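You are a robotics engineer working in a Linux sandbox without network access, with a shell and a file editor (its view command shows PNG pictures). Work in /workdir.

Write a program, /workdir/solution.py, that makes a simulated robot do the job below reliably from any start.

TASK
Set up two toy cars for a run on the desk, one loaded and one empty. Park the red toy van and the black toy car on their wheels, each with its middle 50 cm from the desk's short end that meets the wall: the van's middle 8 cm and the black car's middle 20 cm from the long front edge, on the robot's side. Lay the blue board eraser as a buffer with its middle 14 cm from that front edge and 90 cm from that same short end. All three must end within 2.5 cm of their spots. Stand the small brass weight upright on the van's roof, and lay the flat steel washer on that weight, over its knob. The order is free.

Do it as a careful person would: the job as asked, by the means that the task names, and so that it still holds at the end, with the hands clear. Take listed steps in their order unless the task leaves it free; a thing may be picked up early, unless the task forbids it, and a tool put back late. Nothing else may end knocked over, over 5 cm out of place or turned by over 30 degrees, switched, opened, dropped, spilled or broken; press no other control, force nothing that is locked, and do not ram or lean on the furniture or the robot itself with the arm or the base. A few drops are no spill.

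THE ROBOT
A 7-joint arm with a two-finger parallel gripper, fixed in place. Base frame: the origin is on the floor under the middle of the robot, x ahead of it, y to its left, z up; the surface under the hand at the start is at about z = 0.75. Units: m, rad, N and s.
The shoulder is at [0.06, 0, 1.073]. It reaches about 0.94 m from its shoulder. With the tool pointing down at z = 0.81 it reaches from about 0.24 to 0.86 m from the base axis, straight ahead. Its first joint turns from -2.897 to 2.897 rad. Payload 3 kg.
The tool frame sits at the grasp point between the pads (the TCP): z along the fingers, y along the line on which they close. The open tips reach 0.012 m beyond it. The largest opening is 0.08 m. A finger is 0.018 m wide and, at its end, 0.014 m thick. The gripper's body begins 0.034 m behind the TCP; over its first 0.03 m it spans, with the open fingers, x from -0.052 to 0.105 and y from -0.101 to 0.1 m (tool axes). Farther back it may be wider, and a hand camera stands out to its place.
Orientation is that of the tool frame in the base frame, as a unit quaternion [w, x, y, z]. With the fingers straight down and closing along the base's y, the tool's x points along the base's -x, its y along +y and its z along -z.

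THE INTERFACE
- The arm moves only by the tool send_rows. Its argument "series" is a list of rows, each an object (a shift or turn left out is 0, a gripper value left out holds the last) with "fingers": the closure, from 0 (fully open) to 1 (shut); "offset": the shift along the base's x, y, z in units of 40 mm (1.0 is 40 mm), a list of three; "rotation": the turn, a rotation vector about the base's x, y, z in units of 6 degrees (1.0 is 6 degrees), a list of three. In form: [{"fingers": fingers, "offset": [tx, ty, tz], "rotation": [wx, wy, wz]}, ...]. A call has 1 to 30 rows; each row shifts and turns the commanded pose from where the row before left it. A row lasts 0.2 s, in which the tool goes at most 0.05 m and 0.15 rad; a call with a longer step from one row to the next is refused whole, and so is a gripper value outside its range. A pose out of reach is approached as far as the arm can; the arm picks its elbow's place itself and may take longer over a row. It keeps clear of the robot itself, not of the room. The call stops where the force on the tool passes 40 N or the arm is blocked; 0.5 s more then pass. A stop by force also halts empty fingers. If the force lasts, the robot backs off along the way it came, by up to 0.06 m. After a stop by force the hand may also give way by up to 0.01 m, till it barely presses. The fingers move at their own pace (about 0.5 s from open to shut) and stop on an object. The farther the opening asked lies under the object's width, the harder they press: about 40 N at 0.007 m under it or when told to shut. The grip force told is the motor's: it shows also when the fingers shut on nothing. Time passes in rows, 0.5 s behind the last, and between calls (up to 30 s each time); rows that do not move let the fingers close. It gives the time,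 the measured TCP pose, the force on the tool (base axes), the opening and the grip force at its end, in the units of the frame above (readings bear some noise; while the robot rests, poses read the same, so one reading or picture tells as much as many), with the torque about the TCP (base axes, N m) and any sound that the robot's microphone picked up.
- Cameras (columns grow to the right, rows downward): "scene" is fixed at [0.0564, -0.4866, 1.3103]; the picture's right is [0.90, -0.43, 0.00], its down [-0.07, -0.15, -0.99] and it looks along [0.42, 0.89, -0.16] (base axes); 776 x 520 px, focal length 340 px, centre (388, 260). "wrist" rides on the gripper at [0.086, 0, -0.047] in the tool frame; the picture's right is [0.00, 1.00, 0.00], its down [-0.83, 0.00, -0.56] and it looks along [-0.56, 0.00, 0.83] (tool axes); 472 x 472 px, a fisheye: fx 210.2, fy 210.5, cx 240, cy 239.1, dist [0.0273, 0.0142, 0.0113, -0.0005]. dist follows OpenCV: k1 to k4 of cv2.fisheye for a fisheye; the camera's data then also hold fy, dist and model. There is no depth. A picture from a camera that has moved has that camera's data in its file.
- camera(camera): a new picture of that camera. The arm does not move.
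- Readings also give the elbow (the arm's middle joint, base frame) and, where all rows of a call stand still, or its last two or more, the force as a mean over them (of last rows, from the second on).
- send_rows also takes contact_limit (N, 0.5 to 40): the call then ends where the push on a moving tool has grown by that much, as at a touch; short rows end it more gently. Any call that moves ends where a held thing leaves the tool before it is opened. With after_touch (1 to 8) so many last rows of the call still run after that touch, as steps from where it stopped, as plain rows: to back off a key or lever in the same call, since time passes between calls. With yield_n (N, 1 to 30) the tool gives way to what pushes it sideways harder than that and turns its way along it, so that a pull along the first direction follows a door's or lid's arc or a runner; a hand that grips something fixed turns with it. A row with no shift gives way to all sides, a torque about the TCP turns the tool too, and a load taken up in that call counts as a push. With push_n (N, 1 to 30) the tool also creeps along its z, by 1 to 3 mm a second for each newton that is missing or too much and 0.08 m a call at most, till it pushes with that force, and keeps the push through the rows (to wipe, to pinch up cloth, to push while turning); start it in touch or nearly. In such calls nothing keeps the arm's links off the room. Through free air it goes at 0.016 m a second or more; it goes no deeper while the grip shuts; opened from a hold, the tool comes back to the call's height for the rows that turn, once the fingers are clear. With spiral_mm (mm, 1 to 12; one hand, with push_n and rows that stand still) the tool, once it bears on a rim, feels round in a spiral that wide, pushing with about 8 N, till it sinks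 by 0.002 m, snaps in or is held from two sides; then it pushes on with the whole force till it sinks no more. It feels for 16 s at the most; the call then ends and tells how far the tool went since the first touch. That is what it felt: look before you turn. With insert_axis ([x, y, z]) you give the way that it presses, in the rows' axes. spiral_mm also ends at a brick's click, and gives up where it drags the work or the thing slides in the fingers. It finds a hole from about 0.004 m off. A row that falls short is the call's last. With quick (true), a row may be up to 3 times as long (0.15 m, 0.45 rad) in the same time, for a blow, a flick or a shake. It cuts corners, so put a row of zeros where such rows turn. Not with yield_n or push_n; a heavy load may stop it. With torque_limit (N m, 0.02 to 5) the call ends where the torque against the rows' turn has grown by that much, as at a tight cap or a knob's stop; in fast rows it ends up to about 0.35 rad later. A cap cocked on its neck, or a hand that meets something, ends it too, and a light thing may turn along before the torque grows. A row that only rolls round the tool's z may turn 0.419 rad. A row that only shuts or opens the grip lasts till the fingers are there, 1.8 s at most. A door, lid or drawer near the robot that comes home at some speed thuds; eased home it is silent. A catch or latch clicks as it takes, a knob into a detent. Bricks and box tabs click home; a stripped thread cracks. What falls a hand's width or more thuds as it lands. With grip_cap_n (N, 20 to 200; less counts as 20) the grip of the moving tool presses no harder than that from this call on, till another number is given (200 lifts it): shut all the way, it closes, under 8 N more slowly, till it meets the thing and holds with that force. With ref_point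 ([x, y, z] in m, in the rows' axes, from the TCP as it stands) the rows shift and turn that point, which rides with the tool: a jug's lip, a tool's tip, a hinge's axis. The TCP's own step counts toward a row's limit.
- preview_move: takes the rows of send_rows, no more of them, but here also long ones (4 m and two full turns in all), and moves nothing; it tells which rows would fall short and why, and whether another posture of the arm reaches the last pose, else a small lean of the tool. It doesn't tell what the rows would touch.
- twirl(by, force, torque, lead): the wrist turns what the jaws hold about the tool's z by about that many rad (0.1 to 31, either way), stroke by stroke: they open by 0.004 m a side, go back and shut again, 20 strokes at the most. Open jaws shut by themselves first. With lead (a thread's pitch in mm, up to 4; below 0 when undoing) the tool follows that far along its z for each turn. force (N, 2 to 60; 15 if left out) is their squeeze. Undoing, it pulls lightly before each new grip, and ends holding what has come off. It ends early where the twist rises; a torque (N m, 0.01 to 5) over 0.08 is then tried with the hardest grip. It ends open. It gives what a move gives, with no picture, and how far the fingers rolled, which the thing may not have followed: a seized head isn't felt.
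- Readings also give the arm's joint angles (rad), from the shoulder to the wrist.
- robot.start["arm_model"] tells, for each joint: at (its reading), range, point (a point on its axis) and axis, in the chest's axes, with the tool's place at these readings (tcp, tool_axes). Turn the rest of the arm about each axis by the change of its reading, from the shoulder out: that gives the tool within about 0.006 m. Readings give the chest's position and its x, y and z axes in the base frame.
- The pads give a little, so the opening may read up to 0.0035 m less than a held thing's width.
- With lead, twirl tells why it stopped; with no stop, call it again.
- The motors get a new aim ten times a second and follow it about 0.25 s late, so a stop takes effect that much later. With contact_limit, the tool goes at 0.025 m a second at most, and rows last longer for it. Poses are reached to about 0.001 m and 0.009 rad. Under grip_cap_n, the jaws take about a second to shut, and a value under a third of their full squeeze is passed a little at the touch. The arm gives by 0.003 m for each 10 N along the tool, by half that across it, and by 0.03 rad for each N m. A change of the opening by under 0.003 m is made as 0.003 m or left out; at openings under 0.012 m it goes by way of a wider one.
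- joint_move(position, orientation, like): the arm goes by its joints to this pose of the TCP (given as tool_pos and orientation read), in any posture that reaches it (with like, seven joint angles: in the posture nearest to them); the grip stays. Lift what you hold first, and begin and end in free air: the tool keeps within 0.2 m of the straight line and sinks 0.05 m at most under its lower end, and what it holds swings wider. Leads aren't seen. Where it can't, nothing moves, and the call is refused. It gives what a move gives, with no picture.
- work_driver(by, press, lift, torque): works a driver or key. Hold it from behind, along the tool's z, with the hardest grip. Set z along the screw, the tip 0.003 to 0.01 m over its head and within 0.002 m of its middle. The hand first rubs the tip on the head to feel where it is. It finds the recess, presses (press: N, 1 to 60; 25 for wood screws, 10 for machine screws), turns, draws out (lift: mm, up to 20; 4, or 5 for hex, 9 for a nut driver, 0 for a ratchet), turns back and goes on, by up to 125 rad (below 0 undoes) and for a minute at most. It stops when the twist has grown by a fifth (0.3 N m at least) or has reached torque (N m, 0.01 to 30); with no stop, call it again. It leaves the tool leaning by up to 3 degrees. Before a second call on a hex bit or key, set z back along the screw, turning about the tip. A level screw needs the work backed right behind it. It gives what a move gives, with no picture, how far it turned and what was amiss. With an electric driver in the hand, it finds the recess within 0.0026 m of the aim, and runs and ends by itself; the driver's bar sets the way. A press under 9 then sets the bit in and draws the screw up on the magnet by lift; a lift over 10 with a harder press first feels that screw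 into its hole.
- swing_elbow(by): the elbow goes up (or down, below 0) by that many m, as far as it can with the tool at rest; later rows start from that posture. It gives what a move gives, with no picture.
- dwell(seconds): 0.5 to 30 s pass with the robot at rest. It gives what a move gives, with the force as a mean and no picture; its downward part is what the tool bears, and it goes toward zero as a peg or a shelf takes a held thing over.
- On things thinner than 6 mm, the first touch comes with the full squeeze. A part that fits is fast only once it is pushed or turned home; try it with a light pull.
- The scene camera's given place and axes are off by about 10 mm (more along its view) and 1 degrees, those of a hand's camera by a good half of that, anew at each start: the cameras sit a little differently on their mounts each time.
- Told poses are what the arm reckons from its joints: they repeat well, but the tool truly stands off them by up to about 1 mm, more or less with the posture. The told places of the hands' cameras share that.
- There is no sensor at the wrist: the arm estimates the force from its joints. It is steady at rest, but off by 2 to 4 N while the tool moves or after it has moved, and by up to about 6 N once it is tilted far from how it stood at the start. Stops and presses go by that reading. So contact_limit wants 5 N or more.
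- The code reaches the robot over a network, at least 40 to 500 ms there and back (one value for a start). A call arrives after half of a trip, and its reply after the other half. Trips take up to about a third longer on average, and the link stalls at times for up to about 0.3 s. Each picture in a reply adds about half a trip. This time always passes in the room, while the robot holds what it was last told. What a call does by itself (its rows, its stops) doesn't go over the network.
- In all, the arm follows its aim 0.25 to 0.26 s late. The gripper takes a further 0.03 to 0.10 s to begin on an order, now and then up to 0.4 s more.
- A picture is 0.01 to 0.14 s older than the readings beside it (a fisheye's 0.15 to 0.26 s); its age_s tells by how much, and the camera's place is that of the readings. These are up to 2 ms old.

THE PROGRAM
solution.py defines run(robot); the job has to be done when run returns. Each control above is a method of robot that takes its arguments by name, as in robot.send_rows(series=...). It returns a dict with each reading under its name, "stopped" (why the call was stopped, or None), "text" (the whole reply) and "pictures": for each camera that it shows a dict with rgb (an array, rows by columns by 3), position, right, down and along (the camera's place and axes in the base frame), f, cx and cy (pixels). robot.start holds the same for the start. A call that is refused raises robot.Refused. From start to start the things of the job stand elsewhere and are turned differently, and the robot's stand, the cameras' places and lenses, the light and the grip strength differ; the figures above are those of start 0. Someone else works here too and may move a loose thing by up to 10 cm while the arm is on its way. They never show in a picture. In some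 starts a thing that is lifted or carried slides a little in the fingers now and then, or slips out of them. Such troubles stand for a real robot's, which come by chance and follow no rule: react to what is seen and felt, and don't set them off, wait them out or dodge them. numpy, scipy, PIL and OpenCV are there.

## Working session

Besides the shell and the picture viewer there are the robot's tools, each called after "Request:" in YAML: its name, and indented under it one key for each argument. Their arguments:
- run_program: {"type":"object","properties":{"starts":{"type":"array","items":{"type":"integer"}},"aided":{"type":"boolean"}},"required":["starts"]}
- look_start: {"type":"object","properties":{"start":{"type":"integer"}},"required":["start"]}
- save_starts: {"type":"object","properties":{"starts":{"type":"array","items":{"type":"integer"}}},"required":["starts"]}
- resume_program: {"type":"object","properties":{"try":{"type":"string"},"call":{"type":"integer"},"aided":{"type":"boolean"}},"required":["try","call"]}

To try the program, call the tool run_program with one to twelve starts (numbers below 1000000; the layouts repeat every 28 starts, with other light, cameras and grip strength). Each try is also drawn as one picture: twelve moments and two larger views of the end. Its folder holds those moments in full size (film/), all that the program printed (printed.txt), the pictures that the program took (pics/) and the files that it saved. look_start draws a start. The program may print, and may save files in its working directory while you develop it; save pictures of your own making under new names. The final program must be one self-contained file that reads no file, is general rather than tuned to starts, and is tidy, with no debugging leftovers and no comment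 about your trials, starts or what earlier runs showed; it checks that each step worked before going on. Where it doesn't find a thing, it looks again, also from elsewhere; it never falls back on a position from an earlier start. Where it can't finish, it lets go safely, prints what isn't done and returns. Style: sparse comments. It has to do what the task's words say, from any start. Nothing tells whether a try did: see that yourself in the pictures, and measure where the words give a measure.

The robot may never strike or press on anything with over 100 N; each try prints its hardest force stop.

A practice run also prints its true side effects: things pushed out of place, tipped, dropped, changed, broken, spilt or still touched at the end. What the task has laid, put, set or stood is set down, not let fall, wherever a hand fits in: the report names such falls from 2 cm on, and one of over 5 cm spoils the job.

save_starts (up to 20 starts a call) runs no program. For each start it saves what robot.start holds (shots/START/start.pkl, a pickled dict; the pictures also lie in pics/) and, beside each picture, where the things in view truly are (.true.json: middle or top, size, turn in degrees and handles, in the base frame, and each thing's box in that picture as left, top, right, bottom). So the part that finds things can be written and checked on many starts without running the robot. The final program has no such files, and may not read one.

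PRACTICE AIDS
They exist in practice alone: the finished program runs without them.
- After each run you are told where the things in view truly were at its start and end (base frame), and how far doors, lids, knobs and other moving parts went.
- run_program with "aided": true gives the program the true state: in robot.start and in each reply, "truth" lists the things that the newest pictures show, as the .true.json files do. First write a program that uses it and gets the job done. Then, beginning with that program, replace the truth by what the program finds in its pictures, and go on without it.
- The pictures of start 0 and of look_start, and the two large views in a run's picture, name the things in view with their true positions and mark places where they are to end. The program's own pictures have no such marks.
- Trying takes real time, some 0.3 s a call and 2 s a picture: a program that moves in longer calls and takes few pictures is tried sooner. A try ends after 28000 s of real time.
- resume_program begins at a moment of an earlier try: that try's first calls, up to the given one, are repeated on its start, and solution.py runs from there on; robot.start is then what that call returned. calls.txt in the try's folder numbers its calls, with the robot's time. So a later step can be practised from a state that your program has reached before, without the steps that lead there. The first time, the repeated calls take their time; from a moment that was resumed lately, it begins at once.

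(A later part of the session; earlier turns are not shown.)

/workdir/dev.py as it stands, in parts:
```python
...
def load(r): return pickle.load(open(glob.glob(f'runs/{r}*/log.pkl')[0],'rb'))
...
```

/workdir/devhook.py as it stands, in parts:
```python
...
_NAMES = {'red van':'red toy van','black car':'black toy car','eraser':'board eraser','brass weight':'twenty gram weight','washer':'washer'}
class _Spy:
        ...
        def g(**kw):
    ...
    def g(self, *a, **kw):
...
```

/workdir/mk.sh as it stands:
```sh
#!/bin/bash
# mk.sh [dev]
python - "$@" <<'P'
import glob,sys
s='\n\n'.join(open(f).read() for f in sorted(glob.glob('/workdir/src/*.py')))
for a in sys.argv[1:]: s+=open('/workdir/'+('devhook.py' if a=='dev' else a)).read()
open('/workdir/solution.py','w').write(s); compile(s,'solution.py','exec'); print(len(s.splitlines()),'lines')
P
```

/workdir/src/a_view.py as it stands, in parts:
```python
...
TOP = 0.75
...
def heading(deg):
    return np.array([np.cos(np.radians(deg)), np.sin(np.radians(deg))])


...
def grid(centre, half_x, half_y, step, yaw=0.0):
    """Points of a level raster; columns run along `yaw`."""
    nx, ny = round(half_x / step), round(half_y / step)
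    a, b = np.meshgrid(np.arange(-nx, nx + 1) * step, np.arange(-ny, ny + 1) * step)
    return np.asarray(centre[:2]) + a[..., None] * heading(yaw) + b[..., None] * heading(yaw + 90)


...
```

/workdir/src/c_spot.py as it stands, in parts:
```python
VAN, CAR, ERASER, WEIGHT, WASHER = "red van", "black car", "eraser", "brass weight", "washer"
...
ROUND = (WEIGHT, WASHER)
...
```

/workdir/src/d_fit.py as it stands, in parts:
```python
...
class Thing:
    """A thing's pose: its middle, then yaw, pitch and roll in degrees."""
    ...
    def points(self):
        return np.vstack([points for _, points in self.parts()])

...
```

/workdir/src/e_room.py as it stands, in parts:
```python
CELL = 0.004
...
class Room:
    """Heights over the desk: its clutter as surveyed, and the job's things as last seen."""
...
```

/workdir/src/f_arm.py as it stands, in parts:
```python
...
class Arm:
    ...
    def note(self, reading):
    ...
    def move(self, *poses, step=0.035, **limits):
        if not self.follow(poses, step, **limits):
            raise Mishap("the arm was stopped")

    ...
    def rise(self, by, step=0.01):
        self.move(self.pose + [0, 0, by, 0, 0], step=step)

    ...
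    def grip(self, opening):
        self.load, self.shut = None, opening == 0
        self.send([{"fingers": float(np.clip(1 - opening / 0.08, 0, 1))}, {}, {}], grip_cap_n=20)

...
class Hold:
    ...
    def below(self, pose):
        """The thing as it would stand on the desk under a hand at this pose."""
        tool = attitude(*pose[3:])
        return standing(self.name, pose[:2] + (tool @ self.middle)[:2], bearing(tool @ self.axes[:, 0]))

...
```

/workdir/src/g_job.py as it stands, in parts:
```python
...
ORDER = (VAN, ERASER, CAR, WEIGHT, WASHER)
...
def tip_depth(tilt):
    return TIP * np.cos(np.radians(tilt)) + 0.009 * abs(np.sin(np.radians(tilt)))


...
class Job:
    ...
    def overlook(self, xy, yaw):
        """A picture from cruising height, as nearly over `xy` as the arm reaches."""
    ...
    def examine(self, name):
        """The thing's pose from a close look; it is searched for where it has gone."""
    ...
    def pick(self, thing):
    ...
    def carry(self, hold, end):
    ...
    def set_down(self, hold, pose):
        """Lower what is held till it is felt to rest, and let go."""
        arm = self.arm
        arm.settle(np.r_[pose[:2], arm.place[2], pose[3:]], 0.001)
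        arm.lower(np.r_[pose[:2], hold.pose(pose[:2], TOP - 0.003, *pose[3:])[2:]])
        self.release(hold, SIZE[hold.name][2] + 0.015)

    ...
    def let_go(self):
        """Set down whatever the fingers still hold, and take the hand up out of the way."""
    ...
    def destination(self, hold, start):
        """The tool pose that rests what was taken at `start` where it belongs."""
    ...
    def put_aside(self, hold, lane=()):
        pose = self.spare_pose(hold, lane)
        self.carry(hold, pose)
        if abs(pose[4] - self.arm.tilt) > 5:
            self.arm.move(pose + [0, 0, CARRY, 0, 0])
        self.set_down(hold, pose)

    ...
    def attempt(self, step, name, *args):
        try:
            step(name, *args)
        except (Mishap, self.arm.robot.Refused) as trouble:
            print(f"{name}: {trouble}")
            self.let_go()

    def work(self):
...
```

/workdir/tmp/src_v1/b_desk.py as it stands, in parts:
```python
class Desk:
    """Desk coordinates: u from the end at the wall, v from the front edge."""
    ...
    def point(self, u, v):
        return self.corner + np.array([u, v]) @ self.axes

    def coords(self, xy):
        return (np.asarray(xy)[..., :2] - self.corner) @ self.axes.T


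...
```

Request:
run_program:
  starts: [23,11,17]
  aided: true

```text
start 23: the program ran to its end; ended at 631 s after 292 calls; force stops 0; side effects: none; picture: runs/017_start23/film.png
truly, at the start (base frame, m): red toy van middle [0.578, 0.172, 0.764], turned 45.0 degrees; oak desk middle [0.752, 0.349, 0.375], turned 45.0 degrees; black toy car middle [0.792, 0.318, 0.762], turned -17.0 degrees; board eraser middle [0.448, 0.317, 0.764], turned 45.0 degrees; twenty gram weight middle [0.566, 0.292, 0.758], turned 119.0 degrees; washer middle [0.544, 0.058, 0.751], turned 118.0 degrees; portable drive middle [0.707, 0.3, 0.761], turned 124.0 degrees; blue toy car middle [0.649, 0.384, 0.762], turned -56.0 degrees; microphone mute key middle [0.54, 0.476, 0.925], slid to -0.0 (shut 0.0, open 0.002); microphone head middle [0.54, 0.476, 0.87], turned to -0.0 degrees (shut 0.0, open 35.0); soft measuring tape middle [0.811, -0.097, 0.757], its own corners [[0.785, -0.118, 0.751], [1.014, -0.302, 0.75], [1.026, -0.292, 0.75], [0.785, -0.118, 0.767]], 57% lying open; desk microphone middle [0.54, 0.476, 0.8], turned 45.0 degrees
truly, at the end (base frame, m): red toy van middle [0.248, 0.431, 0.764], turned -45.0 degrees; oak desk middle [0.752, 0.349, 0.375], turned 45.0 degrees; black toy car middle [0.333, 0.522, 0.762], turned -48.0 degrees; board eraser middle [0.572, 0.19, 0.764], turned 45.0 degrees; twenty gram weight middle [0.239, 0.439, 0.782], turned 106.0 degrees; washer middle [0.237, 0.438, 0.785], turned 119.0 degrees; microphone mute key middle [0.54, 0.476, 0.925], slid to -0.0 (shut 0.0, open 0.002); microphone head middle [0.54, 0.476, 0.87], turned to -0.0 degrees (shut 0.0, open 35.0); kit leaflet middle [0.443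, 0.598, 0.751], its own corners [[0.453, 0.508, 0.75], [0.531, 0.578, 0.751], [0.432, 0.688, 0.75], [0.354, 0.618, 0.75]], 100% lying open; desk microphone middle [0.54, 0.476, 0.8], turned 45.0 degrees; phone home key middle [0.433, 0.716, 0.761], slid to -0.0 (shut 0.0, open 0.002); open bead bag middle [0.3, 0.818, 0.759]; top right desk drawer middle [0.472, 0.408, 0.614], slid to 0.0 (shut 0.0, open 0.4); pen middle [0.489, 0.746, 0.765], turned 48.0 degrees
truly, parts that move: microphone mute key slides from 0 (shut) to 2 (open) mm: -0 at the start, -0 to -0 on the way, -0 at the end; microphone head turns from 0 (shut) to 35 (open) degrees: -0 at the start, -0 to -0 on the way, -0 at the end; phone home key slides from 0 (shut) to 2 (open) mm: -0 at the start, -0 to -0 on the way, -0 at the end; top left desk drawer slides from 0 (shut) to 400 (open) mm: 0 at the start, 0 to 0 on the way, 0 at the end; top right desk drawer slides from 0 (shut) to 400 (open) mm: 0 at the start, 0 to 0 on the way, 0 at the end; red van rear left wheel turns from 0 (shut) to 360 (open) degrees: 0 at the start, -1.8 to 0 on the way, -1.4 at the end; red van front left wheel turns from 0 (shut) to 360 (open) degrees: 0 at the start, -1.7 to 0 on the way, -1.2 at the end; monitor power key slides from 0 (shut) to 2 (open) mm: -0 at the start, -0 to -0 on the way, -0 at the end
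red van: the eraser has moved / Done. t631 calls 292 pics 57 cpu 60

start 11: the program ran to its end; ended at 533 s after 238 calls; force stops 0; side effects: none; picture: runs/017_start11/film.png
truly, at the start (base frame, m): red toy van middle [0.599, 0.153, 0.764], turned 45.0 degrees; oak desk middle [0.787, 0.384, 0.375], turned 45.0 degrees; black toy car middle [0.827, 0.354, 0.762], turned -17.0 degrees; board eraser middle [0.403, 0.379, 0.764], turned 45.0 degrees; twenty gram weight middle [0.414, 0.267, 0.758], turned -94.0 degrees; washer middle [0.637, 0.062, 0.751], turned -157.0 degrees; microphone mute key middle [0.575, 0.511, 0.925], slid to -0.0 (shut 0.0, open 0.002); microphone head middle [0.575, 0.511, 0.87], turned to -0.0 degrees (shut 0.0, open 35.0); kit leaflet middle [0.478, 0.634, 0.751], its own corners [[0.489, 0.543, 0.75], [0.567, 0.614, 0.751], [0.467, 0.724, 0.75], [0.389, 0.653, 0.75]], 100% lying open; desk microphone middle [0.575, 0.511, 0.8], turned 45.0 degrees; top right desk drawer middle [0.508, 0.444, 0.614], slid to 0.0 (shut 0.0, open 0.4)
truly, at the end (base frame, m): red toy van middle [0.282, 0.47, 0.764], turned -45.0 degrees; oak desk middle [0.787, 0.384, 0.375], turned 45.0 degrees; black toy car middle [0.37, 0.552, 0.762], turned -45.0 degrees; board eraser middle [0.606, 0.228, 0.764], turned 45.0 degrees; twenty gram weight middle [0.274, 0.476, 0.782], turned -94.0 degrees; washer middle [0.273, 0.476, 0.785], turned -157.0 degrees; black car front right wheel middle [0.379, 0.528, 0.756], turned to -2.3 degrees (shut 0.0, open 360.0); microphone mute key middle [0.575, 0.511, 0.925], slid to -0.0 (shut 0.0, open 0.002); microphone head middle [0.575, 0.511, 0.87], turned to -0.0 degrees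 (shut 0.0, open 35.0); kit leaflet middle [0.478, 0.634, 0.751], its own corners [[0.489, 0.543, 0.75], [0.567, 0.614, 0.751], [0.467, 0.724, 0.75], [0.389, 0.653, 0.75]], 100% lying open; desk microphone middle [0.575, 0.511, 0.8], turned 45.0 degrees; phone home key middle [0.468, 0.751, 0.761], slid to -0.0 (shut 0.0, open 0.002); open bead bag middle [0.335, 0.853, 0.759]; top right desk drawer middle [0.508, 0.444, 0.614], slid to 0.0 (shut 0.0, open 0.4); pen middle [0.524, 0.781, 0.765], turned 48.0 degrees
truly, parts that move: microphone mute key slides from 0 (shut) to 2 (open) mm: -0 at the start, -0 to -0 on the way, -0 at the end; microphone head turns from 0 (shut) to 35 (open) degrees: -0 at the start, -0 to -0 on the way, -0 at the end; top right desk drawer slides from 0 (shut) to 400 (open) mm: 0 at the start, 0 to 0 on the way, 0 at the end; top left desk drawer slides from 0 (shut) to 400 (open) mm: 0 at the start, 0 to 0 on the way, 0 at the end; phone home key slides from 0 (shut) to 2 (open) mm: -0 at the start, -0 to -0 on the way, -0 at the end; monitor screen turns from 0 (shut) to 15 (open) degrees: -0 at the start, -0 to -0 on the way, -0 at the end; red van front left wheel turns from 0 (shut) to 360 (open) degrees: 0 at the start, -4.9 to 0 on the way, -4.9 at the end; red van rear left wheel turns from 0 (shut) to 360 (open) degrees: 0 at the start, -5.6 to 0 on the way, -5.6 at the end
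brass weight: the brass weight has moved / Done. t533 calls 238 pics 49 cpu 58

start 17: the program ran to its end; ended at 458 s after 208 calls; force stops 0; side effects: none; picture: runs/017_start17/film.png
truly, at the start (base frame, m): red toy van middle [0.593, 0.251, 0.764], turned 45.0 degrees; oak desk middle [0.717, 0.384, 0.375], turned 45.0 degrees; black toy car middle [0.757, 0.354, 0.762], turned -17.0 degrees; board eraser middle [0.35, 0.289, 0.764], turned 45.0 degrees; twenty gram weight middle [0.45, 0.298, 0.758], turned -34.0 degrees; washer middle [0.598, 0.045, 0.751], turned -23.0 degrees; microphone mute key middle [0.504, 0.511, 0.925], slid to -0.0 (shut 0.0, open 0.002); portable drive middle [0.671, 0.335, 0.761], turned 124.0 degrees; microphone head middle [0.504, 0.511, 0.87], turned to -0.0 degrees (shut 0.0, open 35.0); blue toy car middle [0.614, 0.42, 0.762], turned -56.0 degrees
truly, at the end (base frame, m): red toy van middle [0.214, 0.466, 0.764], turned -44.0 degrees; oak desk middle [0.717, 0.384, 0.375], turned 45.0 degrees; black toy car middle [0.299, 0.55, 0.762], turned -45.0 degrees; board eraser middle [0.539, 0.225, 0.764], turned 45.0 degrees; twenty gram weight middle [0.206, 0.473, 0.782], turned -33.0 degrees; washer middle [0.205, 0.474, 0.785], turned -25.0 degrees; microphone head middle [0.504, 0.511, 0.87], turned to -0.0 degrees (shut 0.0, open 35.0); kit leaflet middle [0.407, 0.634, 0.751], its own corners [[0.418, 0.543, 0.75], [0.496, 0.614, 0.751], [0.397, 0.724, 0.75], [0.319, 0.653, 0.75]], 100% lying open; desk microphone middle [0.504, 0.511, 0.8], turned 45.0 degrees; phone home key middle [0.397, 0.751, 0.761], slid to -0.0 (shut 0.0, open 0.002); open bead bag middle [0.264, 0.853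, 0.759]; top right desk drawer middle [0.437, 0.444, 0.614], slid to 0.0 (shut 0.0, open 0.4); pen middle [0.453, 0.781, 0.765], turned 48.0 degrees
truly, parts that move: microphone mute key slides from 0 (shut) to 2 (open) mm: -0 at the start, -0 to -0 on the way, -0 at the end; microphone head turns from 0 (shut) to 35 (open) degrees: -0 at the start, -0 to -0 on the way, -0 at the end; top left desk drawer slides from 0 (shut) to 400 (open) mm: 0 at the start, 0 to 0 on the way, 0 at the end; phone home key slides from 0 (shut) to 2 (open) mm: -0 at the start, -0 to -0 on the way, -0 at the end; monitor screen turns from 0 (shut) to 15 (open) degrees: -0 at the start, -0 to -0 on the way, -0 at the end; top right desk drawer slides from 0 (shut) to 400 (open) mm: 0 at the start, 0 to 0 on the way, 0 at the end; red van rear left wheel turns from 0 (shut) to 360 (open) degrees: 0 at the start, -266 to 0 on the way, -266 at the end; red van front left wheel turns from 0 (shut) to 360 (open) degrees: 0 at the start, 0 to 24.7 on the way, 10.4 at the end
Done. t458 calls 208 pics 43 cpu 55
```

```bash
cd /workdir && grep -h "pick\|carry\|slide" runs/017_start23/out.txt runs/017_start17/out.txt | cut -c1-170; grep -h "release" runs/017_start17/out.txt | cut -c1-150;  grep -h "sight" runs/017_start17/out.txt | cut -c1-150
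```

```text
  #51-54 pick eraser(0.4485 0.3181 0.7640 y45 l0 s0.77)[err [-60.5  17.1   0. ] y-1 tl0] RAISED Mishap('the eraser has moved')
  #68-75 t154 p22 pick red van -> [0.     0.     0.0037] | [ 0.5783  0.1719  0.7657 45.1784 -0.1321] w0.0289 18N
  #75-79 t172 p22 carry red van -> None | [  0.2496   0.4334   0.7773 -45.0285  -0.2994] w0.0287 18N
  #102-109 t233 p28 pick eraser -> [-0.      0.      0.0035] | [ 0.5101  0.3012  0.7675 46.0061  0.1054] w0.0355 17N
  #109-111 t240 p28 carry eraser -> None | [ 0.5729  0.1902  0.7792 45.0283  0.2555] w0.0340 20N
  #128-136 t287 p33 pick brass weight -> [-0.0002  0.      0.0052] | [ 0.5668  0.2918  0.7636 59.8449  0.0993] w0.0150 18N
  #136-138 t293 p33 carry brass weight -> None | [ 0.4802  0.2401  0.7752 44.5609  0.0869] w0.0150 19N
  #152-159 t332 p37 pick black car -> [-0.0223  0.      0.0002] | [  0.8112   0.312    0.7678 163.0375  20.0525] w0.0298 18N
  #159-164 t358 p37 carry black car -> None | [  0.3489   0.5025   0.7797 134.4471  20.1725] w0.0268 18N
  #180-187 t400 p41 pick brass weight -> [ 0.0001 -0.      0.0056] | [ 0.4812  0.2412  0.7639 44.5606  0.2121] w0.0150 19N
  #187-190 t413 p41 carry brass weight -> None | [ 0.2416  0.441   0.7942 44.5182  0.2795] w0.0150 18N
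  #207-216 t458 p44 pick washer -> [-0.0002  0.      0.0113] | [ 0.5446  0.0582  0.7626 44.5607  0.0192] w0.0226 18N
  #216-218 t463 p44 carry washer -> None | [ 0.6007  0.077   0.775  45.1782 -0.5114] w0.0226 18N
  #234-243 t508 p47 pick washer -> [-0.     -0.      0.0118] | [ 0.6     0.0768  0.763  44.6667 -0.0189] w0.0226 18N
  #243-248 t532 p47 carry washer -> None | [ 0.2386  0.4401  0.8092 44.7726  0.0623] w0.0226 18N
      slide -0.8 mid [-0.  -0.  11.8] [ 0.5  0.3 11.2]
  #49-56 t110 p16 pick red van -> [-0.0003  0.      0.0034] | [ 0.5932  0.2513  0.7654 45.0279  0.1239] w0.0288 19N
  #56-60 t129 p16 carry red van -> None | [  0.215    0.4667   0.7784 -45.2841   0.2997] w0.0238 17N
  #81-88 t180 p22 pick eraser -> [ 0.0002 -0.      0.0031] | [ 0.3495  0.2894  0.7671 45.6452 -0.15  ] w0.0360 17N
  #88-91 t192 p22 carry eraser -> None | [ 0.5395  0.2235  0.7788 45.1783 -0.4056] w0.0340 18N
  #107-114 t231 p26 pick black car -> [0.0078 0.     0.005 ] | [  0.7642   0.3514   0.765  -16.909   -0.1639] w0.0291 19N
  #114-119 t255 p26 carry black car -> None | [  0.3064   0.5458   0.7768 -45.0285  -0.1936] w0.0291 19N
  #134-141 t296 p30 pick brass weight -> [0.0004 0.     0.0062] | [ 0.4506  0.2974  0.7646 44.5173 -0.106 ] w0.0150 20N
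  #141-144 t308 p30 carry brass weight -> None | [ 0.2088  0.4743  0.7944 45.5394 -0.1057] w0.0150 19N
  #159-166 t347 p33 pick washer -> [-0.0003 -0.      0.0112] | [ 0.597   0.0445  0.7625 44.7728  0.0436] w0.0228 18N
  #166-171 t373 p33 carry washer -> None | [ 0.2066  0.4747  0.8093 46.1565 -0.0137] w0.0228 18N
      slide -1.1 mid [-0.3 -0.  11.2] [-0.5 -0.2 11.3]
  #62-66 t137 p16 release red van -> None | [  0.2152   0.4662   0.8173 -44.7731   0.2991] w0.0798 
  #93-97 t202 p22 release eraser -> None | [ 0.5396  0.2248  0.8131 45.0279  0.0801] w0.0798 
  #121-125 t265 p26 release black car -> None | [  0.3046   0.545    0.7996 -45.0281  -0.062 ] w0.0799 
  #146-150 t318 p30 release brass weight -> None | [ 0.2071  0.4718  0.8195 45.7951 -0.1056] w0.0800 
  #174-178 t383 p34 release washer -> None | [ 0.2051  0.4731  0.8148 45.6452  0.0277] w0.0800 
  #49-49 t98 p15 sight red van -> red van(0.5933 0.2515 0.7620 y45 l0 s0.58)[err [ 0.3  0.5 -2. ] y-0 tl0] |  w0.0800 
  #69-69 t145 p17 sight red van -> red van(0.2151 0.4650 0.7620 y-44 l0 s0.55)[err [ 0.1 -0.  -2. ] y-0 tl0] |  w0.0798 
  #81-81 t168 p21 sight eraser -> eraser(0.3497 0.2890 0.7640 y45 l0 s0.55)[err [-0.3  0.   0. ] y0 tl0] |  w0.0798 
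  #100-100 t206 p23 sight eraser -> eraser(0.5395 0.2257 0.7640 y45 l0 s0.77)[err [0.5 0.7 0. ] y0 tl0] |  w0.0798 
  #107-107 t218 p25 sight black car -> black car(0.7568 0.3538 0.7600 y-17 l0 s0.59)[err [-0.2 -0.2 -2. ] y-0 tl0] |  w0.0798 
  #128-128 t273 p27 sight black car -> black car(0.2987 0.5502 0.7600 y-45 l0 s0.61)[err [-0.3  0.2 -2. ] y-0 tl0] |  w0.0799 
  #134-134 t285 p29 sight brass weight -> brass weight(0.4503 0.2972 0.7583 y0 l0 s0.68)[err [ 0.3 -0.8  0.3] y0 tl0] |  w0.0799 
  #153-153 t321 p31 sight brass weight -> brass weight(0.2062 0.4733 0.7823 y0 l0 s0.82)[err [0.2 0.3 0.3] y0 tl6] |  w0.0800 
  #159-159 t332 p33 sight washer -> washer(0.5973 0.0446 0.7512 y0 l0 s0.54)[err [-0.7 -0.4  0.2] y0 tl0] |  w0.0800 
  #181-185 t396 p37 sight washer -> washer(0.2050 0.4738 0.7859 y0 l4 s0.60)[err [ 0.  -0.2  0.9] y0 tl5] |  w0.0800 
  #189-189 t410 p38 sight eraser -> eraser(0.5397 0.2260 0.7640 y45 l0 s0.76)[err [0.7 1.  0. ] y0 tl0] |  w0.0800 
  #193-193 t419 p39 sight black car -> black car(0.2987 0.5500 0.7600 y-45 l0 s0.65)[err [-0.3 -0.  -2. ] y-0 tl0] |  w0.0800 
  #197-197 t431 p40 sight red van -> red van(0.2145 0.4666 0.7620 y-44 l0 s0.52)[err [ 0.5  0.6 -2. ] y-0 tl0] |  w0.0800 
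  #200-205 t448 p43 sight washer -> washer(0.2049 0.4741 0.7859 y0 l4 s0.58)[err [-0.1  0.1  0.9] y0 tl5] |  w0.0800 
```

```bash
cd /workdir && cat > exp_base.py <<'E'


import pickle as _pk
def _job(robot, name):
    r = robot.send_rows(series=[{}]); robot.start = r
    job = Job(robot); robot.job = job
    D = _pk.load(open('/workdir/runs/%s/dev.pkl' % name, 'rb'))
    job.arm.mount[:] = D['mount']; job.arm.shifts = [D['shift']] * 12
    job.desk = Desk(*D['desk'])
    room = job.room = Room.__new__(Room); room.desk = job.desk
    room.points = grid(job.desk.point(0.76, 0.28), 0.76, 0.44, CELL, job.desk.yaw)
    room.origin = job.desk.coords(room.points[0, 0]); room.u, room.v = np.moveaxis(job.desk.coords(room.points), -1, 0); room.fixed = D['fixed']
    for u in (0.5, 0.9): job.overlook(job.desk.point(u, 0.14), job.desk.yaw + 90)
    _sync(job); return job
def _sync(job):
    for n in ORDER:
        T = _spy.T[_NAMES[n]]; job.things[n] = Thing(n, T['centre'], T['yaw'] * (n not in ROUND))
def _state(job, tag):
    job.let_go(); job.overlook(job.desk.point(0.55, 0.14), job.desk.yaw + 90); s = tag
    for n in ORDER:
        T = _spy.T[_NAMES[n]]; s += ' %s(%.3f %.3f z%.0f t%d)' % (n[:3], *job.desk.coords(T['centre']), (T['centre'][2] - TOP) * 1000, T['tilt'])
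    print('  ##', s, 't%.0f' % _spy.last['time_s'])
def _unload(job, name):
    for _ in range(3):
        try:
            t = job.examine(name)
            if t.aloft: job.put_aside(job.pick(t))
            job.examine(name); job.done.discard(name); return
        except Mishap: job.let_go()
def m_lie(job, rng):
    arm = job.arm
    _unload(job, WASHER); _unload(job, WEIGHT)
    t = job.examine(WEIGHT); g = job.grasps
    job.grasps = lambda th, ignore=None: [o for o in g(th) if o[0][4] < -10]
    try: hold = job.pick(t)
    finally: del job.grasps
    yaw = rng.choice([0, 45, 90, 135, -45]) + job.desk.yaw + 45; xy = job.desk.point(rng.uniform(0.65, 0.78), rng.uniform(0.09, 0.16))
    pose = hold.pose(xy, TOP, yaw, 52.0); pose[2] = max(pose[2], TOP + tip_depth(52) + 0.001)
    arm.rise(0.06); arm.move(pose + [0, 0, 0.06, 0, 0], step=0.02); job.note(hold.below(arm.pose)); job.set_down(hold, pose)
def m_drop(job, rng, name, r):
    arm = job.arm
    _unload(job, WASHER)
    if name == WEIGHT: _unload(job, WEIGHT)
    else: job.examine(WEIGHT)
    hold = job.pick(job.examine(name)); pose = job.destination(hold, arm.pose)
    job.carry(hold, pose)
    arm.move(arm.pose + np.r_[r * heading(rng.uniform(0, 360)), 0, 0, 0], step=0.005); job.note(hold.below(arm.pose))
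    arm.grip(0.04); job.let_go(); job.done.discard(WEIGHT)
def m_van(job, rng):
    hold = job.pick(job.examine(VAN)); pose = job.arm.pose + np.r_[job.desk.axes.T @ [rng.uniform(-0.06, 0.06), rng.uniform(0.02, 0.04)], 0, rng.uniform(-30, 30), 0]
    old = dict(job.things)
    job.carry(hold, pose); job.set_down(hold, pose); job.things = old; job.done = set(ORDER) - {ERASER}; job.handled = None
def _series(robot, name, messes):
    job = _job(robot, name); rng = np.random.default_rng(); job.work(); _state(job, 'START')
    for f, *a in messes:
        try: f(job, rng, *a)
        except Mishap as e: print('  ## mess failed', e)
        _state(job, 'MESS %s %s' % (f.__name__, a))
        if job.handled: job.attempt(job.check, job.handled); job.handled = None
        job.work(); _state(job, 'FIXED' if len(job.done) == 5 else 'LEFT %s' % (set(ORDER) - job.done))
E
cat > exp_1.py <<'E'
def run(robot):
    _series(robot, '017_start17', [(m_lie,), (m_drop, WASHER, 0.003), (m_drop, WASHER, 0.008), (m_drop, WEIGHT, 0.012), (m_van,), (m_lie,)])
E
./mk.sh exp_base.py exp_1.py dev; sed -n '200,208p' runs/017_start17/calls.txt
```

```text
1416 lines
200 437.1 s camera
201 440.7 s send_rows
202 441.7 s send_rows
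203 441.7 s camera
204 448.0 s send_rows
205 448.1 s camera
206 455.1 s send_rows
207 456.3 s send_rows
208 458.3 s send_rows
```

Request:
resume_program:
  try: "017_start17"
  call: 208
  aided: true

```text
start 17: the program ran to its end; ended at 2398 s after 1025 calls; force stops 0; side effects: none; picture: runs/018_start17/film.png
truly, at the start (base frame, m): red toy van middle [0.593, 0.251, 0.764], turned 45.0 degrees; oak desk middle [0.717, 0.384, 0.375], turned 45.0 degrees; black toy car middle [0.757, 0.354, 0.762], turned -17.0 degrees; board eraser middle [0.35, 0.289, 0.764], turned 45.0 degrees; twenty gram weight middle [0.45, 0.298, 0.758], turned -34.0 degrees; washer middle [0.598, 0.045, 0.751], turned -23.0 degrees; microphone mute key middle [0.504, 0.511, 0.925], slid to -0.0 (shut 0.0, open 0.002); portable drive middle [0.671, 0.335, 0.761], turned 124.0 degrees; microphone head middle [0.504, 0.511, 0.87], turned to -0.0 degrees (shut 0.0, open 35.0); blue toy car middle [0.614, 0.42, 0.762], turned -56.0 degrees
truly, at the end (base frame, m): red toy van middle [0.212, 0.467, 0.764], turned -45.0 degrees; oak desk middle [0.717, 0.384, 0.375], turned 45.0 degrees; black toy car middle [0.299, 0.55, 0.762], turned -45.0 degrees; board eraser middle [0.539, 0.225, 0.764], turned 45.0 degrees; twenty gram weight middle [0.205, 0.478, 0.782], turned -98.0 degrees; washer middle [0.206, 0.477, 0.785], turned -100.0 degrees; microphone head middle [0.504, 0.511, 0.87], turned to -0.0 degrees (shut 0.0, open 35.0); kit leaflet middle [0.407, 0.634, 0.751], its own corners [[0.418, 0.543, 0.75], [0.496, 0.614, 0.751], [0.397, 0.724, 0.75], [0.319, 0.653, 0.75]], 100% lying open; desk microphone middle [0.504, 0.511, 0.8], turned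 45.0 degrees; microphone cord middle [0.582, 0.645, 0.781]; pen middle [0.453, 0.781, 0.765], turned 48.0 degrees; white bottle cap middle [0.619, 0.548, 0.76], turned 45.0 degrees; blue toy car middle [0.614, 0.42, 0.762], turned -56.0 degrees; mobile phone middle [0.444, 0.798, 0.755], turned 45.0 degrees; paper scrap middle [0.627, 0.627, 0.751], its own corners [[0.609, 0.596, 0.751], [0.663, 0.622, 0.751], [0.646, 0.658, 0.751], [0.592, 0.633, 0.75]], 100% lying open; top right desk drawer middle [0.437, 0.444, 0.614], slid to 0.0 (shut 0.0, open 0.4)
truly, parts that move: microphone mute key slides from 0 (shut) to 2 (open) mm: -0 at the start, -0 to -0 on the way, -0 at the end; microphone head turns from 0 (shut) to 35 (open) degrees: -0 at the start, -0 to -0 on the way, -0 at the end; top left desk drawer slides from 0 (shut) to 400 (open) mm: 0 at the start, 0 to 0 on the way, 0 at the end; monitor screen turns from 0 (shut) to 15 (open) degrees: -0 at the start, -0 to -0 on the way, -0 at the end; top right desk drawer slides from 0 (shut) to 400 (open) mm: 0 at the start, 0 to 0 on the way, 0 at the end; middle right desk drawer slides from 0 (shut) to 400 (open) mm: 0 at the start, 0 to 0 on the way, 0 at the end; red van front left wheel turns from 0 (shut) to 360 (open) degrees: 10.4 at the start, -40.7 to 108.7 on the way, 77.4 at the end; black car rear right wheel turns from 0 (shut) to 360 (open) degrees: -4.1 at the start, -4.1 to -4.1 on the way, -4.1 at the end
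washer: the fingers landed on something / washer: it slipped from the fingers / brass weight: the fingers did not get the brass weight / brass weight: it slipped from the fingers / brass weight: the red van has moved / red van: the red van has moved t2398 calls 1025 pics 211 cpu 214
```

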